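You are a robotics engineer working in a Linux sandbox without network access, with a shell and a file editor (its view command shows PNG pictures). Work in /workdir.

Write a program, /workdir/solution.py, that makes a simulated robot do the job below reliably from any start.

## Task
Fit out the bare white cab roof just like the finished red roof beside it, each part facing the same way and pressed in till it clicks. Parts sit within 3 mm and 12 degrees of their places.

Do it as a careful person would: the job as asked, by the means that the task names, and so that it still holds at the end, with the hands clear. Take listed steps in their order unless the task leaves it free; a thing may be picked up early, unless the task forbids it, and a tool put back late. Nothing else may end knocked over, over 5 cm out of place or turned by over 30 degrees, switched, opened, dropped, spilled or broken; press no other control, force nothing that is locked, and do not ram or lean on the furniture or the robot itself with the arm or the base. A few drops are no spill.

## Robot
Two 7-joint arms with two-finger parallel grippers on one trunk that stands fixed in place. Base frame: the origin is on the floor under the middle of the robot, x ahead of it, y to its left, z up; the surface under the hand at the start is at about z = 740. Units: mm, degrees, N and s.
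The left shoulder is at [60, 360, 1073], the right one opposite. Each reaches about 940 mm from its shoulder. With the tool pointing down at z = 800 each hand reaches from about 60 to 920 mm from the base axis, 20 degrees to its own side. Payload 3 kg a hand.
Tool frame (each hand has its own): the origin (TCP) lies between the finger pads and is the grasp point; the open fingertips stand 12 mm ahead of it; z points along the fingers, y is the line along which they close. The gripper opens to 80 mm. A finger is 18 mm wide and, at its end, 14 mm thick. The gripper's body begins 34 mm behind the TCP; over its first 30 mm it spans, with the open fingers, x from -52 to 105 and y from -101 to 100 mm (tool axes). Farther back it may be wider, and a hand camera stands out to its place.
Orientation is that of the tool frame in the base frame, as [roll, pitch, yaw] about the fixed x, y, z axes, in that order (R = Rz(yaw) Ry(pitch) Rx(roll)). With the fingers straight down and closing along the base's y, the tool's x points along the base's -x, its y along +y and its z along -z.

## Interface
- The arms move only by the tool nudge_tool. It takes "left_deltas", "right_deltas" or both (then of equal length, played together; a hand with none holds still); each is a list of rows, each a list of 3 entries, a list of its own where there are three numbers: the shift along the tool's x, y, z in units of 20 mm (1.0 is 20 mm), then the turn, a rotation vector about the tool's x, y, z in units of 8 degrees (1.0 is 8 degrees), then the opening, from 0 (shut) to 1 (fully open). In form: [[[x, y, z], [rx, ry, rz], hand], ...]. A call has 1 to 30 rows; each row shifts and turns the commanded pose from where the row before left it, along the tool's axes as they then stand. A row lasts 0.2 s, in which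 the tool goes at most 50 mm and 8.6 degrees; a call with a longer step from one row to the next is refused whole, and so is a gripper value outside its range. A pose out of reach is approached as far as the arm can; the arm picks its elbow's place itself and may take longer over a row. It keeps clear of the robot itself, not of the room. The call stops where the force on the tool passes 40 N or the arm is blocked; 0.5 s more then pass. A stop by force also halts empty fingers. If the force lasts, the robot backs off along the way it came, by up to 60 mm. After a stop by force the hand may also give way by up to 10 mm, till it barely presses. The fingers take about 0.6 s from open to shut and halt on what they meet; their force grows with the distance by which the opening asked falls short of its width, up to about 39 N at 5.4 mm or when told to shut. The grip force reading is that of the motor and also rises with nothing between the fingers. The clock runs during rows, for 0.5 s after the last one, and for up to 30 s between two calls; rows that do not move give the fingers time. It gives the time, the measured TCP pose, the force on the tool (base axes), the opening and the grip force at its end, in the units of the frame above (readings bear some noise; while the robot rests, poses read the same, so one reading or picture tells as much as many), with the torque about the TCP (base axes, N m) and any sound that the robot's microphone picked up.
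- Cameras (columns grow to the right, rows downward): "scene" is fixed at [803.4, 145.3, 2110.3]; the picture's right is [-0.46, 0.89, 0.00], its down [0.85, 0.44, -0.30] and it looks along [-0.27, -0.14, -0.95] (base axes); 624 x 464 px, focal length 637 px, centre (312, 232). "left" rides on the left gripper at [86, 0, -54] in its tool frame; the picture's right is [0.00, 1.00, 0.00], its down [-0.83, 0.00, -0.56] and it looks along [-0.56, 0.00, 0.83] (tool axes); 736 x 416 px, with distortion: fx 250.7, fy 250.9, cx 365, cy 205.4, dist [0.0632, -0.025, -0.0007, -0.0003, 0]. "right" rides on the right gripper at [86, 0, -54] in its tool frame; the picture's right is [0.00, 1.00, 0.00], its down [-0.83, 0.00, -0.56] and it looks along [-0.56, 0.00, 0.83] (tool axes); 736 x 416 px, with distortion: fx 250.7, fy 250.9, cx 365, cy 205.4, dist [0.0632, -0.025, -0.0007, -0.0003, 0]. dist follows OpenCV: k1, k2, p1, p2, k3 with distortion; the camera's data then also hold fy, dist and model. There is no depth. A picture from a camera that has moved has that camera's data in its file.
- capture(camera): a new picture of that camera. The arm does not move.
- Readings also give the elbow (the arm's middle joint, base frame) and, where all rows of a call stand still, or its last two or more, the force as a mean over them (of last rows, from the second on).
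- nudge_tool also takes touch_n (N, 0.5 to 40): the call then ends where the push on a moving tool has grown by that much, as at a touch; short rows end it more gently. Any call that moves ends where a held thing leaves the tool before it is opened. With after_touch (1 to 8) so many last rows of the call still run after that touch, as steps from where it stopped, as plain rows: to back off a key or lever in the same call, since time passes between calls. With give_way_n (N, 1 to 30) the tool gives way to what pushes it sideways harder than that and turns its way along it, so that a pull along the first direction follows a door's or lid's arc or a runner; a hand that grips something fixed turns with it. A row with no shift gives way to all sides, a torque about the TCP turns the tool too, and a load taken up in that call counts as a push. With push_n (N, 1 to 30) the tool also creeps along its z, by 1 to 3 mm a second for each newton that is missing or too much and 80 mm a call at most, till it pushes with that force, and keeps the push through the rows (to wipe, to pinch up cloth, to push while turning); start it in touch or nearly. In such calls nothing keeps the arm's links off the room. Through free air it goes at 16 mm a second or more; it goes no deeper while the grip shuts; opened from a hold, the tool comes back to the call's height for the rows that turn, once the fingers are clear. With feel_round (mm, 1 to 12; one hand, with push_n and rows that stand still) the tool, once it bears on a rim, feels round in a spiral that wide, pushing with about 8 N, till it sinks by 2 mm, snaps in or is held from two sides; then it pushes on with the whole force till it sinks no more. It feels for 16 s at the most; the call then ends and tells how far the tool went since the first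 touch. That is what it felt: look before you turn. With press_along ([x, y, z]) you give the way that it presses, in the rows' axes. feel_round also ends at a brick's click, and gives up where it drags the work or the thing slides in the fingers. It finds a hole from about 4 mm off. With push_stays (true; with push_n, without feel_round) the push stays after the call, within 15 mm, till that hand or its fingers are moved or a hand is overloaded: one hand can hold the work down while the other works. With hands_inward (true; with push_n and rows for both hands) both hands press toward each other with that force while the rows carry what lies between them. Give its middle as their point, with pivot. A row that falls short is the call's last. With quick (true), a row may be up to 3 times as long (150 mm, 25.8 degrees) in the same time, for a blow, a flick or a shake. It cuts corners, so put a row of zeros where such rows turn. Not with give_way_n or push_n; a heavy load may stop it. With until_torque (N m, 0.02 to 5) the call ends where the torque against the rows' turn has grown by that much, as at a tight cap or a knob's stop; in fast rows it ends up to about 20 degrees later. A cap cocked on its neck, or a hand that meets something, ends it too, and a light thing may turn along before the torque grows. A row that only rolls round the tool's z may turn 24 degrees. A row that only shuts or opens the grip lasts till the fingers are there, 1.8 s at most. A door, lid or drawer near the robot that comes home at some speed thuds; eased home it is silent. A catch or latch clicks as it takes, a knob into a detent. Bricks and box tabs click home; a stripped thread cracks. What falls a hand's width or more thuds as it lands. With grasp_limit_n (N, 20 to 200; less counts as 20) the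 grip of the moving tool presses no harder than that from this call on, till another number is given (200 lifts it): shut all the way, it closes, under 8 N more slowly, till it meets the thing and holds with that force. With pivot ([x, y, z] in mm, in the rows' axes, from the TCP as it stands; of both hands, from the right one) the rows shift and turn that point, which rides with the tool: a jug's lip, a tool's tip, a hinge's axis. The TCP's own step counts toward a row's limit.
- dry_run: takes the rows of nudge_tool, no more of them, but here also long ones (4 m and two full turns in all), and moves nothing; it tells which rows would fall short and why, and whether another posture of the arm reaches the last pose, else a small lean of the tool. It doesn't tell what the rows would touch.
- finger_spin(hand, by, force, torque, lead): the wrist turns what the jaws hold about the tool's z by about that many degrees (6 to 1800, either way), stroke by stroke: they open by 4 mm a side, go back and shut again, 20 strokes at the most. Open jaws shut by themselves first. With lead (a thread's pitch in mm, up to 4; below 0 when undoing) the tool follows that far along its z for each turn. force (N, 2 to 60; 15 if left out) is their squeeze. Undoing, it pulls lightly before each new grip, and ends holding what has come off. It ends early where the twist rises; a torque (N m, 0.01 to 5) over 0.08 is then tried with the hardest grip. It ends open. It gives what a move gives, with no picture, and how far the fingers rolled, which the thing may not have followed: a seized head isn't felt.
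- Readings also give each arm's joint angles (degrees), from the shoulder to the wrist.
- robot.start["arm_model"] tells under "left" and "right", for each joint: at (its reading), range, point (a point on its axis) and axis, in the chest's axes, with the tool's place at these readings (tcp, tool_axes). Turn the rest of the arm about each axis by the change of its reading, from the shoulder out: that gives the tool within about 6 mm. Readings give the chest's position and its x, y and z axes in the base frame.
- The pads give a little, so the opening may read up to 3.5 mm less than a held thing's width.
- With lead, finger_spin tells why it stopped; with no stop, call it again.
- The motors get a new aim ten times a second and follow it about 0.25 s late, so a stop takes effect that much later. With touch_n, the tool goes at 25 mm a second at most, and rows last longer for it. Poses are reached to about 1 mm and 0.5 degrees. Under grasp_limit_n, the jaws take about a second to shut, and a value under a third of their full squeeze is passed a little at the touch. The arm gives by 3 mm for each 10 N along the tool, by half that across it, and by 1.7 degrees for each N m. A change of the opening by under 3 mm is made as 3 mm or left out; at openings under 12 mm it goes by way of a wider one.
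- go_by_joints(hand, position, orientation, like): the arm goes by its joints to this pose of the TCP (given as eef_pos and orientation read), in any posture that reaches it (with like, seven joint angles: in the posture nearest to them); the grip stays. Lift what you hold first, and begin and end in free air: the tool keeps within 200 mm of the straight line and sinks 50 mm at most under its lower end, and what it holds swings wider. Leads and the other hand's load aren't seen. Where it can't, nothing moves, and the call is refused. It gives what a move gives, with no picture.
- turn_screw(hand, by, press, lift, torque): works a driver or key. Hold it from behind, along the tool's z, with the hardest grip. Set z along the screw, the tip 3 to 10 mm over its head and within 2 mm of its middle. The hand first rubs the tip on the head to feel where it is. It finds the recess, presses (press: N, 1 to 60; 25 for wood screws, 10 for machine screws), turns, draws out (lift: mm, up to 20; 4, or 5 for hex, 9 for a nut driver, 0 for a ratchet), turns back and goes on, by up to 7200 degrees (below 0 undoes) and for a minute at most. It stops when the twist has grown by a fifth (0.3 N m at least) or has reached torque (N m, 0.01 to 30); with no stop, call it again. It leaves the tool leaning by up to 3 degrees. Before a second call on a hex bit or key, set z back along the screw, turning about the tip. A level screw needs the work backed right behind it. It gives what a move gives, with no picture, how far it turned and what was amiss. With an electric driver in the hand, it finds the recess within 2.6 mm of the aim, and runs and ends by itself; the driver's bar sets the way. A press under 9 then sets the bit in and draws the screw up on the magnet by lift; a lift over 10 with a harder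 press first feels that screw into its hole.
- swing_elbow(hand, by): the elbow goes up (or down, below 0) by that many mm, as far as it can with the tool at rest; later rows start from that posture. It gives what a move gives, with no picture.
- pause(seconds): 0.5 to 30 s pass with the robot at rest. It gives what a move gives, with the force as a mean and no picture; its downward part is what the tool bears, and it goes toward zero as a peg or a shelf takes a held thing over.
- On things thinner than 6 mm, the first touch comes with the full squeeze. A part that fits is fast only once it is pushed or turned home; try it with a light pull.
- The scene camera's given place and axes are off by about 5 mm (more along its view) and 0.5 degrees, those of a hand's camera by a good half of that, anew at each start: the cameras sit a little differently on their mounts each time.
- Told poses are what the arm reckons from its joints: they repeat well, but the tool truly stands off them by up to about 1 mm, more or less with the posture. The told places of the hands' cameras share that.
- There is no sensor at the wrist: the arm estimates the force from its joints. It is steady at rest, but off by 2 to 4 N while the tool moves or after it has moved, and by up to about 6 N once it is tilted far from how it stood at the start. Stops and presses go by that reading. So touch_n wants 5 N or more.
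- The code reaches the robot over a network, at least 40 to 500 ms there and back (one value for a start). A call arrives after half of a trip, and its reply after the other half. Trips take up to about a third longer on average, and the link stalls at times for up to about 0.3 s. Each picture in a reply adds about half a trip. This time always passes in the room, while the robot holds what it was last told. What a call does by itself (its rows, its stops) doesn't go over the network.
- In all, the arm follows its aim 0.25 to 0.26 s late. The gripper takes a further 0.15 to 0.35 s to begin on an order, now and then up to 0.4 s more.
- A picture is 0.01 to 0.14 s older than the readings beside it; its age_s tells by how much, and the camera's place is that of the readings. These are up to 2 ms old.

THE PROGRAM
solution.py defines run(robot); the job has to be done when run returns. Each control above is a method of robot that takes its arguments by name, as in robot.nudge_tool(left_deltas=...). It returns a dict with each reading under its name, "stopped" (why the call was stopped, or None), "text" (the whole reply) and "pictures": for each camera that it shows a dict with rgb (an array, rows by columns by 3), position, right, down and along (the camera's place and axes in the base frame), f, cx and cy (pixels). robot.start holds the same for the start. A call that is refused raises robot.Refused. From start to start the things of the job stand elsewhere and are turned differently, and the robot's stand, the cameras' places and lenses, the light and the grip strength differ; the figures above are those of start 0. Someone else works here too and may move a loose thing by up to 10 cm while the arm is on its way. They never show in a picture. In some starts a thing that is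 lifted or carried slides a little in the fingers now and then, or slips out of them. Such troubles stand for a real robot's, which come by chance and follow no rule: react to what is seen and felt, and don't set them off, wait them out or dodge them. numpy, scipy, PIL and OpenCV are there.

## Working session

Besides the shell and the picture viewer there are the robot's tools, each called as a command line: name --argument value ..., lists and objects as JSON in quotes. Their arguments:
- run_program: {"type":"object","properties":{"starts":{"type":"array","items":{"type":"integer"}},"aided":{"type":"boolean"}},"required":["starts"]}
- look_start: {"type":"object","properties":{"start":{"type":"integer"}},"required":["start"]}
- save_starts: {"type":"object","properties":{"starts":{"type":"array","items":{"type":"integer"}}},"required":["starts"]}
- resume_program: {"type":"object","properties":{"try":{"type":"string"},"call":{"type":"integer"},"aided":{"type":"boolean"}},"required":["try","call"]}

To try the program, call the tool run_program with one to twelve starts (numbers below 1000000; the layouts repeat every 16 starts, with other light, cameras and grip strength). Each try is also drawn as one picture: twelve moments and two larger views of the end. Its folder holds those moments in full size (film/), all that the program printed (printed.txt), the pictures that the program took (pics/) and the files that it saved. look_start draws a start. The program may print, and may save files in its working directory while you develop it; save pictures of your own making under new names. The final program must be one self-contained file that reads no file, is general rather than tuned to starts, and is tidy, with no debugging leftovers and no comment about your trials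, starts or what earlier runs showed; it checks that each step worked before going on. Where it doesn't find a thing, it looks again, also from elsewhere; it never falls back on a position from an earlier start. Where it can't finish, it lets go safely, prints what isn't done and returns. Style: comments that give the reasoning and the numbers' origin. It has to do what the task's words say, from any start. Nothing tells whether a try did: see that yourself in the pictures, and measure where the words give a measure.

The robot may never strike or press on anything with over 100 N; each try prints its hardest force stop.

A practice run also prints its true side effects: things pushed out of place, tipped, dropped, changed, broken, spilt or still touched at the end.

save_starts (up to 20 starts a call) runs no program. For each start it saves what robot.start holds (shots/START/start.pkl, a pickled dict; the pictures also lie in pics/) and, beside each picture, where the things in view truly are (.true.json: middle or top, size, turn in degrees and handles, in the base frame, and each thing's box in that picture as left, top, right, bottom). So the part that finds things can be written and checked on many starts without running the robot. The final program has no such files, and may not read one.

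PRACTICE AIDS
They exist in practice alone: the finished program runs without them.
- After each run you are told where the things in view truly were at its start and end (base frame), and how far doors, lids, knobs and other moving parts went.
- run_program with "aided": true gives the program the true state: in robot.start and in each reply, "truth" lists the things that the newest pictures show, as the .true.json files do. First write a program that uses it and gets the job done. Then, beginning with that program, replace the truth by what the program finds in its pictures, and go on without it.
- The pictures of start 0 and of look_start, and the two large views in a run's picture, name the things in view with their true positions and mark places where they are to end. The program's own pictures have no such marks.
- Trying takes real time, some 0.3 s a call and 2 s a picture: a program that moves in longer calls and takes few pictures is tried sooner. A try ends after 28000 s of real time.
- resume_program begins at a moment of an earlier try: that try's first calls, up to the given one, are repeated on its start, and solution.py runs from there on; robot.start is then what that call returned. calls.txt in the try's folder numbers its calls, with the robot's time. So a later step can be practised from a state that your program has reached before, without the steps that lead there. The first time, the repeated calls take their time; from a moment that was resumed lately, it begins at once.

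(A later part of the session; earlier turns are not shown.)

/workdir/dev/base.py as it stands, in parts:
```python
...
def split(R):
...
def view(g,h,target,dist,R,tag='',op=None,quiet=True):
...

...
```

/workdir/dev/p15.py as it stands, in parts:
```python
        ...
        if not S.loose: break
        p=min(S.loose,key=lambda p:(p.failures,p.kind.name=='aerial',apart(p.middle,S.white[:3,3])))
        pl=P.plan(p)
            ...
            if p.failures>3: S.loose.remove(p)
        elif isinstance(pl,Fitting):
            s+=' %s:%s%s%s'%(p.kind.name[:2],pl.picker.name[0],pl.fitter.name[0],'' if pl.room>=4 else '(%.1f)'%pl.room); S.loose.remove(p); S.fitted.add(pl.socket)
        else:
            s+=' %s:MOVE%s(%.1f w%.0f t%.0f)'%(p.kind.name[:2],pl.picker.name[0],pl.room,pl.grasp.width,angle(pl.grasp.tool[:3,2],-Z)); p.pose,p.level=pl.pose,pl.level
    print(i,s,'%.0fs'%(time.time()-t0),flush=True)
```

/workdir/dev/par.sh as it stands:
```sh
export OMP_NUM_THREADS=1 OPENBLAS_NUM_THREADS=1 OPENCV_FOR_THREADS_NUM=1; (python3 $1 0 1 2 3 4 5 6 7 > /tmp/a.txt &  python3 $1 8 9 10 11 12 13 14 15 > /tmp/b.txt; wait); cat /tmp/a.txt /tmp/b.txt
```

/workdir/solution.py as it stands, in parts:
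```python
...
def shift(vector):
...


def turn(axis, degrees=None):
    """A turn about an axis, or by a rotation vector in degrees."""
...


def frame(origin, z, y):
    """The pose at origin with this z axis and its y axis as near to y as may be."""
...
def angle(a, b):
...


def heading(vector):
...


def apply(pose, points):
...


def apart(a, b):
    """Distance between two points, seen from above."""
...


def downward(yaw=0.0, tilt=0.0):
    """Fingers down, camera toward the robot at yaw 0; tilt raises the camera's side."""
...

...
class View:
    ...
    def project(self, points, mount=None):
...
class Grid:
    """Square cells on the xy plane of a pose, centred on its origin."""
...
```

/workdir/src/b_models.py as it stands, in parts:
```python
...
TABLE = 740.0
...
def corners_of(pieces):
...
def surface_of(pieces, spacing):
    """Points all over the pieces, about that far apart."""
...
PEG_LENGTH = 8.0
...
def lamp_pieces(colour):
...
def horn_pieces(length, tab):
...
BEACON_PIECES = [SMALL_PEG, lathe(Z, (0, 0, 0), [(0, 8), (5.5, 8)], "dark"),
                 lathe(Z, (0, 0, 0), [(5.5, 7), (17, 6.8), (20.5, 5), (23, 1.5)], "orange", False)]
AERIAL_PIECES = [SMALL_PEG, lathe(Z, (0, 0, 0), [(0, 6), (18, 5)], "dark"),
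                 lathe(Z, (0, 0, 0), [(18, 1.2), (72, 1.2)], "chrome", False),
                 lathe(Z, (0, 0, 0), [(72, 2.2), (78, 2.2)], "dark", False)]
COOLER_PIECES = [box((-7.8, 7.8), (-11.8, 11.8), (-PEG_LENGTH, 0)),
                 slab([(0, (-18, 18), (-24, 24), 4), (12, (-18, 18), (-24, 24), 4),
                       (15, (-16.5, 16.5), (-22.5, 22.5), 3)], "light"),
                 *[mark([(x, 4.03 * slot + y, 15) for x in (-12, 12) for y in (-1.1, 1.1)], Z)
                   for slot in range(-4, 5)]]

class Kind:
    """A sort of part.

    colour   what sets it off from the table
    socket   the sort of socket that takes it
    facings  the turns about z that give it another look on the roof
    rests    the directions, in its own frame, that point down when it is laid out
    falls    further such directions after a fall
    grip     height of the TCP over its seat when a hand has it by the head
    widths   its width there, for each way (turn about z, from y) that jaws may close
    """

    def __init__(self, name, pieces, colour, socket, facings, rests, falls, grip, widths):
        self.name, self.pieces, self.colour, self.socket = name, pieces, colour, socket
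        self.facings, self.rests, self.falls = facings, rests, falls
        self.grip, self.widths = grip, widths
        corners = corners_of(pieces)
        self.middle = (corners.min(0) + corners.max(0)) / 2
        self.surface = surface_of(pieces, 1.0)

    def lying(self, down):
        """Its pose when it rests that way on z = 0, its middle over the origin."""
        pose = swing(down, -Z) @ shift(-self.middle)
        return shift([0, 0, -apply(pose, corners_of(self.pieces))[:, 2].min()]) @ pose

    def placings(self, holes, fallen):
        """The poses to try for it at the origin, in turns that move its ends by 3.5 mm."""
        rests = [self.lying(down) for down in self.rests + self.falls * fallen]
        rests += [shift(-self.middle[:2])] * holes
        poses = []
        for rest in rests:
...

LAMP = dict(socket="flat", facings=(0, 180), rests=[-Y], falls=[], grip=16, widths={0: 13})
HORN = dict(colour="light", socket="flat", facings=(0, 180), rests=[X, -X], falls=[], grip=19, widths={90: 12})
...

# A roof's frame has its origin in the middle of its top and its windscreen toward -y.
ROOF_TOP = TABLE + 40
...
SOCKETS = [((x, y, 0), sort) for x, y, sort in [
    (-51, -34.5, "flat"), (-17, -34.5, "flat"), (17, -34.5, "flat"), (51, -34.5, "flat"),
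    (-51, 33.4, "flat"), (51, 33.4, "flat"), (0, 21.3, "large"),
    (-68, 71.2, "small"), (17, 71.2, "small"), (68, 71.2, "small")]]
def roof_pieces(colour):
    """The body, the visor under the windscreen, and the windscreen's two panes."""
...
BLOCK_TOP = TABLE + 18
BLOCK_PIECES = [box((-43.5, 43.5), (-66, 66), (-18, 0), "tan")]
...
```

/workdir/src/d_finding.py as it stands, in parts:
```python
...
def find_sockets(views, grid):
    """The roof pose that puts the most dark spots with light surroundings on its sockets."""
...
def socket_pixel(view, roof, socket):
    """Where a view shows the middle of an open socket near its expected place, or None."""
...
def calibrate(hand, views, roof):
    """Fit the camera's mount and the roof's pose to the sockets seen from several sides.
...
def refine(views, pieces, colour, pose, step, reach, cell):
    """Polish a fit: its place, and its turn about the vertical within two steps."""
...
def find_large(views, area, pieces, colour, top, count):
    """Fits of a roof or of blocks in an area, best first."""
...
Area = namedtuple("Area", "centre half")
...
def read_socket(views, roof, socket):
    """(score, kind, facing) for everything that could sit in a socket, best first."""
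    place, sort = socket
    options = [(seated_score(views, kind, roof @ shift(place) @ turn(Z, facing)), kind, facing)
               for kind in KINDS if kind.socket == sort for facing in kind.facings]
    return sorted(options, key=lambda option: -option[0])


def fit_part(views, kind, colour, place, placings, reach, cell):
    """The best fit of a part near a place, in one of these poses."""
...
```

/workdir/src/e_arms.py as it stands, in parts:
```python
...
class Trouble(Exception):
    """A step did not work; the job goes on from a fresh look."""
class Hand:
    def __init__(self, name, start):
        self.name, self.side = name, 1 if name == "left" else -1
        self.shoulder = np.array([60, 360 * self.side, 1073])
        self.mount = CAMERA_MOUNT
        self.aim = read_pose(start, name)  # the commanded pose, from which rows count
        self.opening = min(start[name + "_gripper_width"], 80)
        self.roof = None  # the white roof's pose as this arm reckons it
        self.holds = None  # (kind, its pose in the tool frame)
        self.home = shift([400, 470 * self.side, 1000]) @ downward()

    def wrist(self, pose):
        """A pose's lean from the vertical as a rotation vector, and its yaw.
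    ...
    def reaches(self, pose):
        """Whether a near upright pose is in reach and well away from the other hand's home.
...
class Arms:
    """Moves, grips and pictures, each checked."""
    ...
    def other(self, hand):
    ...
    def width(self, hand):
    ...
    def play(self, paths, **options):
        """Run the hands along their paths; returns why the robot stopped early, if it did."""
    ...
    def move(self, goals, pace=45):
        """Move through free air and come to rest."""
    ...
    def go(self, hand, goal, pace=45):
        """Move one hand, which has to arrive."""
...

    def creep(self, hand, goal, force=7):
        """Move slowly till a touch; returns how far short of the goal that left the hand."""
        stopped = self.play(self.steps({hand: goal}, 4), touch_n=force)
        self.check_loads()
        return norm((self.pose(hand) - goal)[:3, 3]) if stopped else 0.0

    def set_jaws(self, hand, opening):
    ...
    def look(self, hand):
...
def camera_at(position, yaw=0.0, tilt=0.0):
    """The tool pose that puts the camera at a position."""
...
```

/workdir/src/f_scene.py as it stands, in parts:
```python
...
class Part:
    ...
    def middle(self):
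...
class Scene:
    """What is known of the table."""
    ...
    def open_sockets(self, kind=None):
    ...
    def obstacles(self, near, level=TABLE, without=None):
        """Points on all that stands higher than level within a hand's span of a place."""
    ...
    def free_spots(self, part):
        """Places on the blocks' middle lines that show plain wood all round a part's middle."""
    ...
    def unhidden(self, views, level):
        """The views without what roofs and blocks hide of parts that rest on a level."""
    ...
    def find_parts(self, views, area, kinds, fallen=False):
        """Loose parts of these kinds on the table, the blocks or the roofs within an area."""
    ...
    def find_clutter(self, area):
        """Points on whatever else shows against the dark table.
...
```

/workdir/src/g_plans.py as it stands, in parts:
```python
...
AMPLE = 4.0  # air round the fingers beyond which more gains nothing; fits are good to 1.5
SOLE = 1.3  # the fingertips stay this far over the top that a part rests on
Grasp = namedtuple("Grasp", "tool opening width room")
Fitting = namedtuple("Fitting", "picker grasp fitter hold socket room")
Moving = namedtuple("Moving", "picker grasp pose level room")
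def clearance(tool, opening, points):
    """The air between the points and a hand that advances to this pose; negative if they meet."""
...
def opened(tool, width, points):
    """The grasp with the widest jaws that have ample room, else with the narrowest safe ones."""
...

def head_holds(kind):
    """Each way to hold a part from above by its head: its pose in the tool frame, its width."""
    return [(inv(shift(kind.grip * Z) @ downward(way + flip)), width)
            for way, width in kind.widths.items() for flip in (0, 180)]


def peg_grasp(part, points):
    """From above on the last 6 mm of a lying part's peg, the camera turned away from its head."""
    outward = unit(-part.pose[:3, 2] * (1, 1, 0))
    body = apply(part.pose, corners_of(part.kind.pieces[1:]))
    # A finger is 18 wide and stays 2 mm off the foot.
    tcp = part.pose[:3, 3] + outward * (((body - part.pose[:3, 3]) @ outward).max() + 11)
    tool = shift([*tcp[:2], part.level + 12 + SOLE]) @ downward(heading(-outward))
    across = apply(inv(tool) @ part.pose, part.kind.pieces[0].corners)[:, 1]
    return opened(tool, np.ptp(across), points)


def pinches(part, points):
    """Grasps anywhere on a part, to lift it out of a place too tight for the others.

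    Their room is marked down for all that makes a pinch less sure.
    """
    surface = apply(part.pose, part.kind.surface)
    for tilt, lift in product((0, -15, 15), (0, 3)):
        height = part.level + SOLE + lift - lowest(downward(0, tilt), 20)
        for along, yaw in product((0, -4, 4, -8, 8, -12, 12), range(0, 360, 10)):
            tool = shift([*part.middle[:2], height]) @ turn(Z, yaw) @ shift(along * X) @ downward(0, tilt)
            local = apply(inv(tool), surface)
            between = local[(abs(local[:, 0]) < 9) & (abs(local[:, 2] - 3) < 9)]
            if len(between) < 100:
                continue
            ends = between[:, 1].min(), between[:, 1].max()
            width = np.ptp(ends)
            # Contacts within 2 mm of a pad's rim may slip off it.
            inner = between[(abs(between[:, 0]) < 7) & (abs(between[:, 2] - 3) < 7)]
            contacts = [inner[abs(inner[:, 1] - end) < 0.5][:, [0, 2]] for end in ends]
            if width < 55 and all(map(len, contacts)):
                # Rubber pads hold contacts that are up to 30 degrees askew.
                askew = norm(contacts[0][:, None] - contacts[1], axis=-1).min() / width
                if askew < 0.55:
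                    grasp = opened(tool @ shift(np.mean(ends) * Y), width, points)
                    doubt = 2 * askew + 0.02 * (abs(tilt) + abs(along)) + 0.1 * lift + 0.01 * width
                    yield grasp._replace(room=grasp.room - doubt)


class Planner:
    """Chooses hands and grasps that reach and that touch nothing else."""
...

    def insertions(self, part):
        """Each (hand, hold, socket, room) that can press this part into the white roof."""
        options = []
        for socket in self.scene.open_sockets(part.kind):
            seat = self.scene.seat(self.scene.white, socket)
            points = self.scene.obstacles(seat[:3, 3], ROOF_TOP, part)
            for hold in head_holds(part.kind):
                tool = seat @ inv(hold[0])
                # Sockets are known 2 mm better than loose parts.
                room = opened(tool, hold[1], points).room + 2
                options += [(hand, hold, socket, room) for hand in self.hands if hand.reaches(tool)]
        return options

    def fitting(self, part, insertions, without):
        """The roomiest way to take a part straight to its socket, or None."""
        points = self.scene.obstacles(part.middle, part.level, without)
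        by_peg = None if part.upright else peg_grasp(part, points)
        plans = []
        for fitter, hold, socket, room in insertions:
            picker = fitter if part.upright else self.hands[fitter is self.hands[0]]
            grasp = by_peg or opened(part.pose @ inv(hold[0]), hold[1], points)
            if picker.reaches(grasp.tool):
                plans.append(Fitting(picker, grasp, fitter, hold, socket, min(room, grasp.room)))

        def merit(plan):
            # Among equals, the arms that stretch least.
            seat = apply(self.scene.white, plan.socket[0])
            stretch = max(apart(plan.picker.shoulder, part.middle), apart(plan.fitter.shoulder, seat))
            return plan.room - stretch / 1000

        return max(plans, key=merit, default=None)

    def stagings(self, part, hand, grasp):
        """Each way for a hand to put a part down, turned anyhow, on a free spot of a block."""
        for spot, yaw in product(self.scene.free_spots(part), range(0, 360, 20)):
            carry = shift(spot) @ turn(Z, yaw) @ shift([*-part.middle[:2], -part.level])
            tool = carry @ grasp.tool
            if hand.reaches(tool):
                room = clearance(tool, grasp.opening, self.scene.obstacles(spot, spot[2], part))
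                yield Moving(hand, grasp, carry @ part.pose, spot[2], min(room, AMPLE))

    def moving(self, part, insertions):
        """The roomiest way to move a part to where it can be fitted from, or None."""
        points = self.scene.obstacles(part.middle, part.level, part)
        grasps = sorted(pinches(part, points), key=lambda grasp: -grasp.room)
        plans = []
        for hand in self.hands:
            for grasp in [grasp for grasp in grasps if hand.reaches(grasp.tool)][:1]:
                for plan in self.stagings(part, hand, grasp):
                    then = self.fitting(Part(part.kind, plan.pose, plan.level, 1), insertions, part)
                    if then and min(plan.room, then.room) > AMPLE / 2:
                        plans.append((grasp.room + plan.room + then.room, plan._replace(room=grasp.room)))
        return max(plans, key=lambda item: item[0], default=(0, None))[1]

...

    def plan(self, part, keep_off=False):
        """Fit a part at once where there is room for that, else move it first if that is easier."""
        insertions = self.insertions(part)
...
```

```bash
cd /workdir; python3 - <<'EOF'
p='/workdir/src/b_models.py'; s=open(p).read()
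a=s.index("class Kind:"); b=s.index("    def lying(")
s=s[:a]+'''class Kind:
    """A sort of part.

    colour   what sets it off from the table
    socket   the sort of socket that takes it
    alike    the turns about z that leave its look and its peg unchanged
    rests    the directions, in its own frame, that point down when it is laid out
    falls    further such directions after a fall
    grip     height of the TCP over its seat when a hand has it by the head
    jaws     the way the jaws then close, as a turn about z from y
    width    what they then hold
    """

    def __init__(self, name, pieces, colour, socket, alike, rests, falls, grip, jaws, width):
        self.name, self.pieces, self.colour, self.socket = name, pieces, colour, socket
        self.alike, self.rests, self.falls, self.width = alike, rests, falls, width
        corners = corners_of(pieces)
        self.middle = (corners.min(0) + corners.max(0)) / 2
        self.surface = surface_of(pieces, 1.0)
        # Its pose in the frame of a tool that has it by the head, the camera on either side.
        self.holds = [inv(shift(grip * Z) @ downward(jaws + flip)) for flip in (0, 180)]

'''+s[b:]
a=s.index("LAMP = dict"); b=s.index("# A roof's frame")
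s=s[:a]+'''LAMP = dict(socket="flat", alike=(0,), rests=[-Y], falls=[], grip=16, jaws=0, width=13)
HORN = dict(colour="light", socket="flat", alike=(0,), rests=[X, -X], falls=[], grip=19, jaws=90, width=12)
ROUND = dict(socket="small", alike=(0, 90, 180, 270), jaws=90)
KINDS = [
    Kind("yellow lamp", lamp_pieces("yellow"), "yellow", **LAMP),
    Kind("black lamp", lamp_pieces("dark"), None, **LAMP),
    Kind("short horn", horn_pieces(33, 10.5), **HORN),
    Kind("long horn", horn_pieces(49, 16.5), **HORN),
    Kind("cooler", COOLER_PIECES, "light", "large", (0, 180), rests=[-Z], falls=[], grip=15, jaws=90, width=36),
    Kind("beacon", BEACON_PIECES, "orange", rests=[(1, 0, 0.1)], falls=[], grip=19, width=14, **ROUND),
    Kind("aerial", AERIAL_PIECES, None, rests=[], falls=[(1, 0, 0.05)], grip=47, width=2.4, **ROUND),
]

'''+s[b:]
open(p,'w').write(s)
p='/workdir/src/d_finding.py'; s=open(p).read()
s=s.replace("for facing in kind.facings]","for facing in {0, 180} - set(kind.alike[1:])]")
s+='''

def seen_roof(view, roof, sockets):
    """The roof's pose as the open sockets in one view put it, or None if they disagree.

    The first socket has to be among them, and counts most.
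    """
    pixels = [socket_pixel(view, roof, socket) for socket in sockets]
    found = [(socket[0], pixel) for socket, pixel in zip(sockets, pixels) if pixel is not None]
    if pixels[0] is None or 3 * len(found) < len(sockets):
        return None

    def errors(x):
        pose = roof @ shift(x[:2]) @ turn(Z, x[2])
        misses = [view.project(apply(pose, place)) - pixel for place, pixel in found]
        return np.concatenate([3 * misses[0], *misses, [x[2]]])

    result = least_squares(errors, np.zeros(3), loss="soft_l1")
    return roof @ shift(result.x[:2]) @ turn(Z, result.x[2]) if np.median(np.abs(result.fun)) < 2 else None


'''
open(p,'w').write(s)
p='/workdir/src/e_arms.py'; s=open(p).read()
s=s.replace("        self.roof = None  # the white roof's pose as this arm reckons it\n","")
s=s.replace('''    def creep(self''','''    def travel(self, hand, goal):
        """Back out along the fingers, cross over, and advance along them to the goal.

        The crossing clears the aerial on a roof, 118 over the table, by 20 mm.
        """
        kind, held = hand.holds or (None, None)
        height = TABLE + 138 + max(12, apply(held, kind.surface)[:, 2].max() if kind else 0)
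        for pose in (hand.aim, goal):
            if pose[2, 3] < height:
                self.go(hand, pose @ shift((height - pose[2, 3]) / pose[2, 2] * Z))
        self.go(hand, goal)

    def creep(self''')
open(p,'w').write(s)
p='/workdir/src/g_plans.py'; s=open(p).read()
a=s.index("def head_holds"); b=s.index("def peg_grasp")
s=s[:a]+s[b:]
s=s.replace('"picker grasp fitter hold socket room")','"picker grasp fitter hold socket spin room")')
a=s.index("    def insertions"); b=s.index("    def stagings")
s=s[:a]+'''    def insertions(self, part):
        """Each way to press this part into the white roof, as a Fitting still without its pick."""
        kind, options = part.kind, []
        for socket in self.scene.open_sockets(kind):
            seat = self.scene.seat(self.scene.white, socket)
            points = self.scene.obstacles(seat[:3, 3], ROOF_TOP, part)
            for hold, spin in product(kind.holds, kind.alike):
                tool = seat @ turn(Z, spin) @ inv(hold)
                # Sockets are known 2 mm better than loose parts.
                room = opened(tool, kind.width, points).room + 2
                options += [Fitting(None, None, hand, hold, socket, spin, room)
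                            for hand in self.hands if hand.reaches(tool)]
        return options

    def fitting(self, part, insertions, without):
        """The roomiest way to take a part straight to its socket, or None."""
        kind, points = part.kind, self.scene.obstacles(part.middle, part.level, without)
        if part.upright:
            picks = [(hold, opened(part.pose @ turn(Z, spin) @ inv(hold), kind.width, points))
                     for hold, spin in product(kind.holds, kind.alike)]
        else:
            picks = list(product(kind.holds, [peg_grasp(part, points)]))
        plans = []
        for plan, (hold, grasp) in product(insertions, picks):
            picker = plan.fitter if part.upright else self.hands[plan.fitter is self.hands[0]]
            if plan.hold is hold and picker.reaches(grasp.tool):
                plans.append(plan._replace(picker=picker, grasp=grasp, room=min(plan.room, grasp.room)))

        def merit(plan):
            # Among equals, the arms that stretch least and the wrists that turn least.
            tool = self.scene.seat(self.scene.white, plan.socket) @ turn(Z, plan.spin) @ inv(plan.hold)
            strain = [apart(hand.shoulder, pose[:3, 3]) + abs(hand.wrist(pose)[1])
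                      for hand, pose in ((plan.picker, plan.grasp.tool), (plan.fitter, tool))]
            return plan.room - sum(strain) / 1000

        return max(plans, key=merit, default=None)

'''+s[b:]
a=s.index("    def plan(self")
s=s[:a]+'''    def plan(self, part):
        """Fit a part at once where there is room for that, else move it first if that is easier."""
        insertions = self.insertions(part)
        direct = self.fitting(part, insertions, part)
        if direct and direct.room > AMPLE / 2:
            return direct
        plans = filter(None, [direct, self.moving(part, insertions)])
        return max(plans, key=lambda plan: plan.room, default=None)

    def next_part(self):
        """The part to take next, and a plan for it; None if no part can be reached.

        The roof fills up and the aerial is in every hand's way, so parts near the roof
        come first and the aerial last.  A part with little room waits for its neighbours
        to go, unless it has none and waiting would trap it.
        """
        loose = self.scene.loose
        trapped = [part for part in loose if self.trapped(part)]
        focus = trapped[0].middle if trapped else self.scene.white[:3, 3]
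        tight = []
        for part in sorted(loose, key=lambda part: (part.kind.name == "aerial", apart(part.middle, focus))):
            plan = self.plan(part)
            alone = sum(apart(part.middle, other.middle) < 40 for other in loose) == 1
            if plan and plan.room > (-1 if alone and part in trapped else 1.5):
                return part, plan
            tight += [(part, plan)] if plan else []
        return max(tight, key=lambda item: item[1].room, default=None)

    def lookouts(self, hand, part):
        """Two poses for close pictures of a part, from different sides and past all that is near."""
        points = self.scene.obstacles(part.middle, part.level + 8, part)
        options = []
        for yaw, height in product(range(0, 360, 30), (80, 100, 135)):
            # With the TCP 35 past the part, the shut fingers stay out of the camera's line.
            tool = shift([*part.middle[:2], part.level + height]) @ downward(yaw) @ shift(-35 * X)
            if hand.reaches(tool) and clearance(tool, 0, points) > 12:
                sight = frame(part.middle, (tool @ hand.mount)[:3, 3] - part.middle, Y)
                free = norm(apply(inv(sight), points)[:, :2], axis=1).min(initial=14)
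                options.append((free - height / 20 - abs(hand.wrist(tool)[1]) / 100, tool))
        ranked = [tool for _, tool in sorted(options, key=lambda option: -option[0])]
        return ranked[:1] + [tool for tool in ranked if angle(tool[:3, 0], ranked[0][:3, 0]) > 80][:1]


'''
open(p,'w').write(s)
EOF
cat > src/h_job.py <<'EOF'
# ----------------------------------------------------------------------- job

class Job:
    def __init__(self, robot):
        self.arms, self.scene = Arms(robot), Scene()
        self.planner = Planner(self.scene, self.arms.hands)

    # Looking

    def look_both(self, left, right, tilt):
        """A picture from each hand, with the cameras at these places."""
        arms = self.arms
        for hand in arms.hands:
            hand.opening = 0
        arms.move({arms.left: camera_at(left, 0, tilt), arms.right: camera_at(right, 0, tilt)})
        return [arms.look(hand) for hand in arms.hands]

    def park(self):
        self.arms.move({hand: hand.home for hand in self.arms.hands})

    def sweep(self):
        """Twelve pictures from 240 over the table, close enough to see into the gaps."""
        x, y = self.scene.white[:2, 3]
        self.scene.views = []
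        for ahead, tilt, columns in ((-110, 25, (0, 130, 260)), (30, 8, (260, 130, 0))):
            for across in columns:
                self.scene.views += self.look_both([x + ahead, y + 90 + across, 980],
                                                   [x + ahead, y - 300 + across, 980], tilt)
        self.park()

    def get_bearings(self):
        """Find the white roof and calibrate both cameras on its sockets."""
        arms, scene = self.arms, self.scene
        for x in (490, 620, 380):
            views = self.look_both([x, 230, 1090], [x, -230, 1090], 20)
            fit = find_sockets(views, Grid(shift([520, 0, ROOF_TOP]), (300, 500), 2))
            if fit.score > 0.35:  # the roof scores over 0.55
                break
        else:
            raise Trouble("the white roof was not found")
        scene.white = fit.pose
        self.sweep()
        for hand in arms.hands:
            own = [view for view in views + scene.views if view.hand is hand]
            for yaw, tilt, back, up in ((0, 10, 50, 185), (90, 20, 50, 185), (180, 25, 50, 185), (90, 0, 110, 150)):
                yaw *= -hand.side
                arms.go(hand, camera_at(fit.pose[:3, 3] + apply(turn(Z, yaw), [-back, 0, up]), yaw, tilt))
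                own.append(arms.look(hand))
            arms.go(hand, hand.home)
            roof = calibrate(hand, own, fit.pose)
            if roof is None:
                raise Trouble(f"the {hand.name} camera could not be calibrated")
            scene.white = roof

    def read_pattern(self):
        """Read from the red roof what belongs in each socket."""
        arms, scene = self.arms, self.scene
        hand = min(arms.hands, key=lambda hand: apart(hand.shoulder, scene.red[:3, 3]))
        views = list(scene.views)
        for yaw in (0, -90 * hand.side):
            arms.go(hand, camera_at(scene.red[:3, 3] + apply(turn(Z, yaw), [-50, 0, 190]), yaw, 15))
            views.append(arms.look(hand))
        arms.go(hand, hand.home)
        scene.red = refine(views[-2:], roof_pieces("red"), "red", scene.red, 0.7, 4, 1.0).pose
        readings = {socket: read_socket(views, scene.red, socket) for socket in SOCKETS}
        NOTE("pattern", [(r[0][1].name, r[0][2], round(r[0][0], 2), round(r[1][0], 2) if r[1:] else 0) for r in readings.values()])
        scene.pattern = {socket: options[0][1:] for socket, options in readings.items()}

    def take_stock(self, again):
        """Find the roofs, the blocks, the loose parts and all else in the latest sweep."""
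        scene = self.scene
        area = Area(scene.white[:2, 3], (300, 520))
        if again:
            scene.white = find_large(scene.views, area, roof_pieces("light"), "light", ROOF_TOP, 1)[0].pose
        scene.red = find_large(scene.views, area, roof_pieces("red"), "red", ROOF_TOP, 1)[0].pose
        blocks = find_large(scene.views, area, BLOCK_PIECES, "tan", BLOCK_TOP, 2)
        scene.blocks = [fit.pose for fit in blocks if fit.score > 0.3]
        if not scene.pattern:
            self.read_pattern()
        area = Area(scene.white[:2, 3], (270, 420))
        kinds = [kind for kind in KINDS if scene.open_sockets(kind)]
        found = scene.find_parts(scene.views, area, kinds, again)
        scene.loose = [part for kind in kinds
                       for part in [part for part in found if part.kind is kind][:len(scene.open_sockets(kind))]]
        scene.clutter = scene.find_clutter(area)
        NOTE("stock", [(p.kind.name, p.middle.round().tolist(), round(p.score, 2)) for p in scene.loose])

    def inspect(self, hand, part):
        """Measure a part's pose in close pictures, right before that hand takes it."""
        arms, views = self.arms, []
        hand.opening = 0
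        for pose in self.planner.lookouts(hand, part):
            arms.travel(hand, pose)
            views.append(arms.look(hand))
        kind, place = part.kind, np.array([*part.middle[:2], part.level])
        fit = fit_part(self.scene.unhidden(views, part.level), kind, kind.colour or ("lit" if part.level == TABLE else None), place,
                       kind.placings(part.level == BLOCK_TOP, True), 16, 0.5)
        NOTE("inspect", kind.name, len(views), round(fit.score, 2), part.middle.round(1), apply(fit.pose, kind.middle).round(1), TRUE(kind, apply(fit.pose, kind.middle)))
        if fit.score < 0.08:
            raise Trouble(f"the {kind.name} is no longer where it was")
        part.pose = fit.pose
        if part.upright and kind.socket == "small":
            # It looks round, but its peg stands square in the block's hole.
            block = min(self.scene.blocks, key=lambda block: apart(block[:3, 3], place))
            part.pose = shift(fit.pose[:3, 3]) @ turn(Z, heading(block[:3, 0]))

    # Handling

    def pick(self, hand, part, grasp):
        arms = self.arms
        hand.opening = grasp.opening
        arms.travel(hand, grasp.tool @ shift(-45 * Z))
        short = arms.creep(hand, grasp.tool)
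        if short > 3:
            raise Trouble(f"the fingers met something {short:.0f} mm above the {part.kind.name}")
        arms.set_jaws(hand, 0)
        NOTE("pick", part.kind.name, hand.name, "short %.1f width %.1f/%.1f room %.1f" % (short, arms.width(hand), grasp.width, grasp.room))
        if not max(0.6, 0.6 * grasp.width - 1.5) < arms.width(hand) < grasp.width + 2.5:
            arms.set_jaws(hand, grasp.opening)
            raise Trouble(f"the fingers did not close on the {part.kind.name} as they should")
        hand.holds = part.kind, inv(grasp.tool) @ part.pose
        self.scene.loose.remove(part)

    def put_down(self, hand, pose, opening):
        """Lower the held part to this pose, or till it touches, and let it go."""
        arms, tool = self.arms, pose @ inv(hand.holds[1])
        arms.travel(hand, shift(15 * Z) @ tool)
        arms.creep(hand, tool, 6)
        hand.holds = None
        arms.set_jaws(hand, opening)

    def hand_over(self, giver, taker, hold):
        """Pass a part from a grip on its peg to a grip on its head.

        The hands meet at a right angle over the white roof, the giver leaning 50 degrees
        and the taker 40.  Turned by 25 degrees, the pair suits both wrists either way round.
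        """
        arms, side = self.arms, giver.side
        kind, held = giver.holds
        meeting = shift([np.clip(self.scene.white[0, 3], 450, 600), 0, 925])
        arms.travel(giver, meeting @ turn(Z, -25 * side) @ turn(X, -50 * side) @ downward(-90 * side))
        goal = giver.aim @ held @ inv(hold)
        taker.opening = kind.width + 16
        arms.go(taker, goal @ shift(-130 * Z))
        arms.go(taker, goal @ shift(-45 * Z))
        PEEK("far", taker, giver)
        short = arms.creep(taker, goal)
        PEEK("at", giver, giver)
        NOTE("joints", np.round(arms.reply["left_joint angles"]).tolist(), np.round(arms.reply["right_joint angles"]).tolist())
        if short < 3:
            arms.set_jaws(taker, 0)
        NOTE("hand over short %.1f width %.1f/%.1f" % (short, arms.width(taker), kind.width))
        if not max(0.6, kind.width - 3) < arms.width(taker) < kind.width + 3:
            arms.set_jaws(taker, kind.width + 16)
            arms.go(taker, goal @ shift(-130 * Z))
            raise Trouble(f"the {kind.name} could not be handed over")
        giver.holds, taker.holds = None, (kind, hold)
        arms.set_jaws(giver, 22)
        arms.go(taker, goal @ shift(-40 * Z))
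        PEEK("after", giver, taker)
        arms.go(giver, giver.aim @ shift(-100 * Z))
        arms.go(giver, giver.home)

    def press_in(self, hand, socket, spin):
        """Press the held part into its socket till it clicks, and let it go."""
        arms, scene = self.arms, self.scene
        kind, hold = hand.holds

        def over(height):
            return shift(height * Z) @ scene.seat(scene.white, socket) @ turn(Z, spin) @ inv(hold)

        for _ in range(3):
            # From this height the camera sees the socket past the part.
            arms.travel(hand, over(PEG_LENGTH + 55))
            sockets = sorted(scene.open_sockets(), key=lambda other: other != socket)
            roof = seen_roof(arms.look(hand), scene.white, sockets)
            if roof is None:
                raise Trouble(f"the socket for the {kind.name} is not where it was")
            NOTE("roof moved", (inv(scene.white) @ roof)[:2, 3].round(2), round(heading((inv(scene.white) @ roof)[:3, 0]), 2))
            scene.white = roof
            arms.go(hand, over(PEG_LENGTH + 8))
            PEEK("hover", hand, hand)
            arms.creep(hand, over(0), 6)
            touch = arms.pose(hand)
            arms.play({hand: [hand.aim] * 3}, push_n=28, feel_round=4)
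            NOTE("press", kind.name, (touch - over(0))[:3, 3].round(1), (arms.pose(hand) - over(0))[:3, 3].round(1), "snap" in arms.reply["text"], arms.reply["stopped"], "w %.1f" % arms.width(hand))
            if "snap" in arms.reply["text"]:
                break
            arms.go(hand, shift(20 * Z) @ hand.aim)
        else:
            raise Trouble(f"the {kind.name} did not click in")
        hand.holds = None
        arms.set_jaws(hand, max(kind.width + 6, 13))
        scene.fitted.add(socket)

    def fit(self, part, plan):
        """Take one part to the roof, by way of a block if need be."""
        arms = self.arms
        for _ in range(4):
            hand = plan.picker
            arms.travel(arms.other(hand), arms.other(hand).home)
            self.inspect(hand, part)
            plan = self.planner.plan(part)
            if plan is None:
                break
            NOTE("plan", type(plan).__name__, plan.picker.name, "%.1f" % plan.room)
            if plan.picker is not hand:
                continue
            self.pick(hand, part, plan.grasp)
            if isinstance(plan, Fitting):
                if plan.fitter is not hand:
                    self.hand_over(hand, plan.fitter, plan.hold)
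                self.press_in(plan.fitter, plan.socket, plan.spin)
                return
            self.put_down(hand, plan.pose, plan.grasp.opening)
            part.pose, part.level = plan.pose, plan.level
            self.scene.loose.append(part)
            plan = self.planner.plan(part) or plan
        raise Trouble(f"no hand can take the {part.kind.name} from where it lies")

    def recover(self):
        """Get both hands empty and home."""
        arms = self.arms
        for hand in sorted(arms.hands, key=lambda hand: bool(hand.holds)):
            if hand.holds:
                kind, held = hand.holds
                spot = next(self.scene.free_spots(None))
                pose = downward(-45 * hand.side) @ held
                low = min(apply(pose, kind.surface)[:, 2].min(), -12 - SOLE)
                self.put_down(hand, shift(spot - apply(pose, kind.middle) * (1, 1, 0) - low * Z) @ pose, arms.width(hand) + 14)
            arms.travel(hand, hand.home)

    def work(self):
        self.get_bearings()
        self.take_stock(False)
        for _ in range(5):
            try:
                while choice := self.planner.next_part():
                    self.fit(*choice)
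            except Trouble as trouble:
                print(trouble)
                NOTE("TROUBLE", trouble)
            self.recover()
            if not self.scene.open_sockets():
                break
            self.sweep()
            self.take_stock(True)


def run(robot):
    Job(robot).work()
EOF
cat > dev/wrap.py <<'EOF'


# ---- dev wrapper
import pickle, time, traceback
np.set_printoptions(precision=2, suppress=True, linewidth=200)
LOG=[]; TRUTH=[]; JOB=[]; NOTES=open('notes.txt','w')
def NOTE(*a):
    s='%5.0f '%JOB[0].arms.reply['t']+' '.join(str(x) for x in a).replace('np.float64','').replace('np.float32','')
    NOTES.write(s+'\n'); NOTES.flush(); LOG.append(('note',s))
def TRUE(kind,near):
    nm={'ye':'spot lamp','bl':'spot lamp','sh':'short','lo':'long','co':'cooler','be':'beacon','ae':'aerial'}[kind.name[:2]]
    c=[t for t in TRUTH if nm in t['name']]
    if not c: return None
    t=min(c,key=lambda t:norm(np.array(t['centre'])-near))
    return t
def PEEK(tag,cam,holder):
    A=JOB[0].arms; LOG.append(('note','peek '+tag)); A.look(cam); kind,held=holder.holds
    LOG.append(('held',tag,holder.name,kind.name,held,A.pose(holder)))
    t=TRUE(kind,apply(A.pose(holder)@held,kind.middle))
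    if t: NOTE('   in hand',tag,(apply(inv(A.pose(holder)),t['centre'])-apply(held,kind.middle)).round(1),'tilt',t.get('tilt'),'yaw',t.get('yaw'),'w %.1f'%A.width(holder))
class Spy:
    def __init__(s,r): s.r=r; s.start=r.start; s.Refused=r.Refused; s.seen=set()
    def capture(s,camera):
        r=s.r.capture(camera=camera); A=JOB[0].arms
        TRUTH[:]=r.get('truth',[])
        h=A.left if camera=='left' else A.right
        pic=dict(r['pictures'][camera]); pic['rgb']=cv2.imencode('.png',np.asarray(pic['rgb']))[1]
        LOG.append(('pic',camera,pic,A.pose(h),A.width(h),h.mount.copy(),r.get('truth'),A.reply['t']))
        return r
    def nudge_tool(s,**k):
        r=s.r.nudge_tool(**k)
        for l in r['text'].split('\n'):
            if l.startswith(('heard','stopped')) and 'as much as was asked' not in l and 'sank and bears' not in l or 'out of reach' in l or 'slid' in l or 'slip' in l: NOTES.write('      ## %.0f '%r['t']+l[:200]+'\n')
        return r
    def __getattr__(s,n): return getattr(s.r,n)
_Job=Job
class Job(_Job):
    def __init__(s,r): JOB.append(s); _Job.__init__(s,r)
_run=run
def run(robot):
    t0=time.process_time()
    try: _run(Spy(robot))
    except Exception: NOTES.write(traceback.format_exc()); print(traceback.format_exc()[-600:])
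    finally:
        S=JOB[0].scene; print('fitted',len(S.fitted),'t %.0f cpu %.0f'%(JOB[0].arms.reply['t'],time.process_time()-t0))
        NOTES.close(); pickle.dump(LOG,open('log.pkl','wb'))
EOF
cat > dev/mk.sh <<'EOF'
cd /workdir; cat src/*.py dev/wrap.py > solution.py; python3 -c "import ast;ast.parse(open('/workdir/solution.py').read())"
EOF
bash dev/mk.sh; sed -i 's/^    T,V,S=scene_of(i); t0=time.time(); S.clutter.*/    T,V,S=scene_of(i); t0=time.time()/' dev/p15.py; python3 - <<'EOF'
p='/workdir/dev/p15.py'; s=open(p).read()
a=s.index("        p=min(S.loose"); b=s.index("        elif isinstance")
s=s[:a]+'''        if 'again' in globals() and again: p,pl=again,P.plan(again); again=None
        else:
            c=P.next_part()
            if not c: s+=' STUCK'; break
            p,pl=c
        n=len(P.lookouts(pl.picker,p)); s+=' L%d'%n if n<2 else ''
        if 0: pass
'''+s[b:].replace("p.pose,p.level=pl.pose,pl.level","p.pose,p.level=pl.pose,pl.level; again=p")
open(p,'w').write(s)
EOF
timeout 570 bash dev/par.sh dev/p15.py
```

```text
0 spots 4  bl:MOVEl(3.8 w18 t0) bl:rl ye:MOVEl(3.6 w30 t0) ye:rl co:rr sh:rl be:ll ye:lr bl:MOVEl(3.6 w18 t0) bl:rl lo:MOVEr(3.8 w16 t0) lo:rl be:lr ae:rr 11s
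1 spots 5  bl:MOVEl(2.8 w17 t0) bl:lr bl:rl ye:MOVEl(3.6 w30 t0) ye:rl sh:lr ye:lr be:MOVEl(3.6 w25 t0) be:rl be:MOVEl(3.8 w16 t0) be:rl lo:MOVEl(3.2 w51 t0) lo:rl co:rr ae:rr 36s
2 spots 5  ye:MOVEl(2.9 w21 t0) ye:rl bl:lr be:rl co:rr bl:rl ye:lr sh:MOVEr(3.5 w38 t0) sh:rl be:lr lo:MOVEr(3.6 w24 t0) lo:rl ae:ll 10s
3 spots 5  bl:rl ye:lr(3.7) ye:lr be:lr be:lr sh:MOVEr(3.7 w26 t0) sh:rl lo:MOVEr(3.8 w15 t0) lo:lr co:rr bl:lr ae:rr 7s
4 spots 5  ye:lr ye:lr bl:lr co:rr(3.9) be:MOVEl(3.7 w31 t0) be:lr be:MOVEl(3.1 w22 t0) be:rl sh:rl bl:MOVEl(3.6 w18 t0) bl:lr lo:rl ae:rr 12s
5 spots 5  ye:lr ye:MOVEl(3.7 w18 t0) ye:lr bl:MOVEl(3.6 w18 t0) bl:lr co:rr be:MOVEl(2.9 w20 t0) be:lr be:MOVEl(3.8 w16 t0) be:lr sh:rl lo:MOVEl(3.7 w15 t0) lo:lr bl:MOVEl(3.5 w23 t0) bl:lr ae:ll 25s
6 spots 5  bl:rl sh:MOVEl(3.7 w24 t0) sh:rl bl:rl be:lr ye:lr ye:lr be:MOVEl(2.6 w20 t0) be:rl lo:lr co:rr ae:rr 12s
7 spots 5  be:MOVEl(3.3 w31 t0) be:lr ye:MOVEl(2.9 w27 t0) ye:lr be:rl(2.4) lo:rl co:ll bl:MOVEl(3.6 w24 t0) bl:lr ye:MOVEl(3.6 w30 t0) ye:lr bl:MOVEl(3.7 w18 t0) bl:lr sh:rl ae:rr 33s
8 spots 5  sh:MOVEl(3.7 w26 t0) sh:lr bl:MOVEl(3.5 w30 t0) bl:lr ye:MOVEl(3.8 w18 t0) ye:lr ye:MOVEl(3.7 w18 t0) ye:lr bl:lr be:MOVEl(3.7 w31 t0) be:lr be:MOVEl(3.3 w31 t0) be:lr lo:rl co:MOVEl(3.4 w49 t0) co:ll ae:rr 32s
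9 spots 5  bl:MOVEl(3.6 w30 t0) bl:rl be:lr(3.1) ye:MOVEl(3.6 w12 t0) ye:rl sh:lr be:MOVEl(3.7 w31 t0) be:rl ye:MOVEl(3.4 w30 t0) ye:rl bl:MOVEl(3.6 w30 t0) bl:rl lo:MOVEr(3.8 w15 t0) lo:rl co:rr ae:MOVEr(3.9 w12 t0) ae:ll 27s
10 spots 5  be:MOVEl(3.4 w17 t15) be:rl be:MOVEl(-0.1 w31 t0) be:rl bl:rl bl:MOVEl(3.7 w18 t0) bl:rl ye:MOVEl(3.7 w18 t0) ye:rl ye:rl lo:rl sh:rl co:rr ae:rr 34s
11 spots 5  bl:lr be:MOVEl(3.6 w25 t0) be:lr ye:lr(2.2) sh:MOVEr(3.4 w32 t0) sh:rl be:MOVEl(3.8 w16 t0) be:lr lo:rl bl:lr ye:lr co:rr ae:ll 10s
12 spots 5  ye:lr bl:lr be:MOVEl(3.8 w16 t0) be:lr sh:rr(3.0) be:MOVEl(2.0 w23 t15) be:rl ye:MOVEl(3.6 w30 t0) ye:lr bl:rl lo:rl co:rr ae:rr 26s
13 spots 5  ye:lr ye:lr be:lr bl:lr be:MOVEl(3.2 w24 t0) be:lr lo:rl sh:MOVEl(3.6 w24 t0) sh:lr bl:lr co:rr ae:rr 29s
14 spots 5  bl:lr lo:lr be:MOVEl(3.6 w14 t0) be:lr ye:lr be:lr ye:MOVEl(3.7 w18 t0) ye:lr bl:lr sh:MOVEl(3.7 w24 t0) sh:lr co:rr ae:rr 30s
15 spots 5  sh:lr bl:lr ye:lr ye:MOVEl(3.6 w30 t0) ye:lr bl:lr be:MOVEl(3.1 w23 t0) be:rl be:MOVEl(3.2 w31 t15) be:rl lo:rl co:MOVEr(3.5 w49 t0) co:rr ae:rr 63s
```

```bash
cd /workdir; python3 - <<'EOF'
p='/workdir/src/b_models.py'; s=open(p).read()
s=s.replace('''        # Its pose in the frame of a tool that has it by the head, the camera on either side.
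        self.holds = [inv(shift(grip * Z) @ downward(jaws + flip)) for flip in (0, 180)]
''','''        # Its pose in the frame of a tool that has it by the head, the camera on either side.
        # On the tall, round parts the tool may also lean, which adds 40 mm to the arm's reach.
        leans = (0, -12, 12) if socket == "small" else (0,)
        self.holds = [inv(shift(grip * Z) @ downward(jaws + flip, lean)) for flip in (0, 180) for lean in leans]
''')
open(p,'w').write(s)
p='/workdir/src/g_plans.py'; s=open(p).read()
s=s.replace("            return plan.room - sum(strain) / 1000\n","            return plan.room - sum(strain) / 1000 - angle(tool[:3, 2], -Z) / 10\n").replace("# Among equals, the arms that stretch least and the wrists that turn least.","# Among equals, the arms that stretch, turn and lean least.")
s=s.replace("            if len(between) < 100:\n","            if len(between) < 100 or local[:, 2].min() < -32:\n")
s=s.replace('''def peg_grasp(''','''def head_grasps(part, points):
    """Each (hold, grasp) from above on an upright part."""
    return [(hold, opened(part.pose @ turn(Z, spin) @ inv(hold), part.kind.width, points))
            for hold, spin in product(part.kind.holds, part.kind.alike)]


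def peg_grasp(''')
s=s.replace('''        kind, points = part.kind, self.scene.obstacles(part.middle, part.level, without)
        if part.upright:
            picks = [(hold, opened(part.pose @ turn(Z, spin) @ inv(hold), kind.width, points))
                     for hold, spin in product(kind.holds, kind.alike)]
        else:
            picks = list(product(kind.holds, [peg_grasp(part, points)]))
''','''        points = self.scene.obstacles(part.middle, part.level, without)
        picks = head_grasps(part, points) if part.upright else product(part.kind.holds, [peg_grasp(part, points)])
''')
s=s.replace('''        grasps = sorted(pinches(part, points), key=lambda grasp: -grasp.room)
''','''        grasps = [*pinches(part, points), *[grasp for _, grasp in head_grasps(part, points) if part.upright]]
        grasps.sort(key=lambda grasp: -grasp.room)
''')
open(p,'w').write(s)
p='/workdir/src/h_job.py'; s=open(p).read()
s=s.replace("push_n=28, feel_round=4)","push_n=28, feel_round=4, press_along=(-hold[:3, 2]).tolist())")
open(p,'w').write(s)
EOF
bash dev/mk.sh; OMP_NUM_THREADS=1 python3 dev/p15.py 9
```

```text
9 spots 5  bl:MOVEl(3.6 w30 t0) bl:rl be:lr(3.1) ye:MOVEl(3.6 w12 t0) ye:rl sh:lr be:MOVEl(3.7 w31 t0) be:rl ye:MOVEl(3.4 w30 t0) ye:rl bl:MOVEl(3.6 w30 t0) bl:rl lo:MOVEr(3.8 w15 t0) lo:rl co:rr L1 ae:ll 40s
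```

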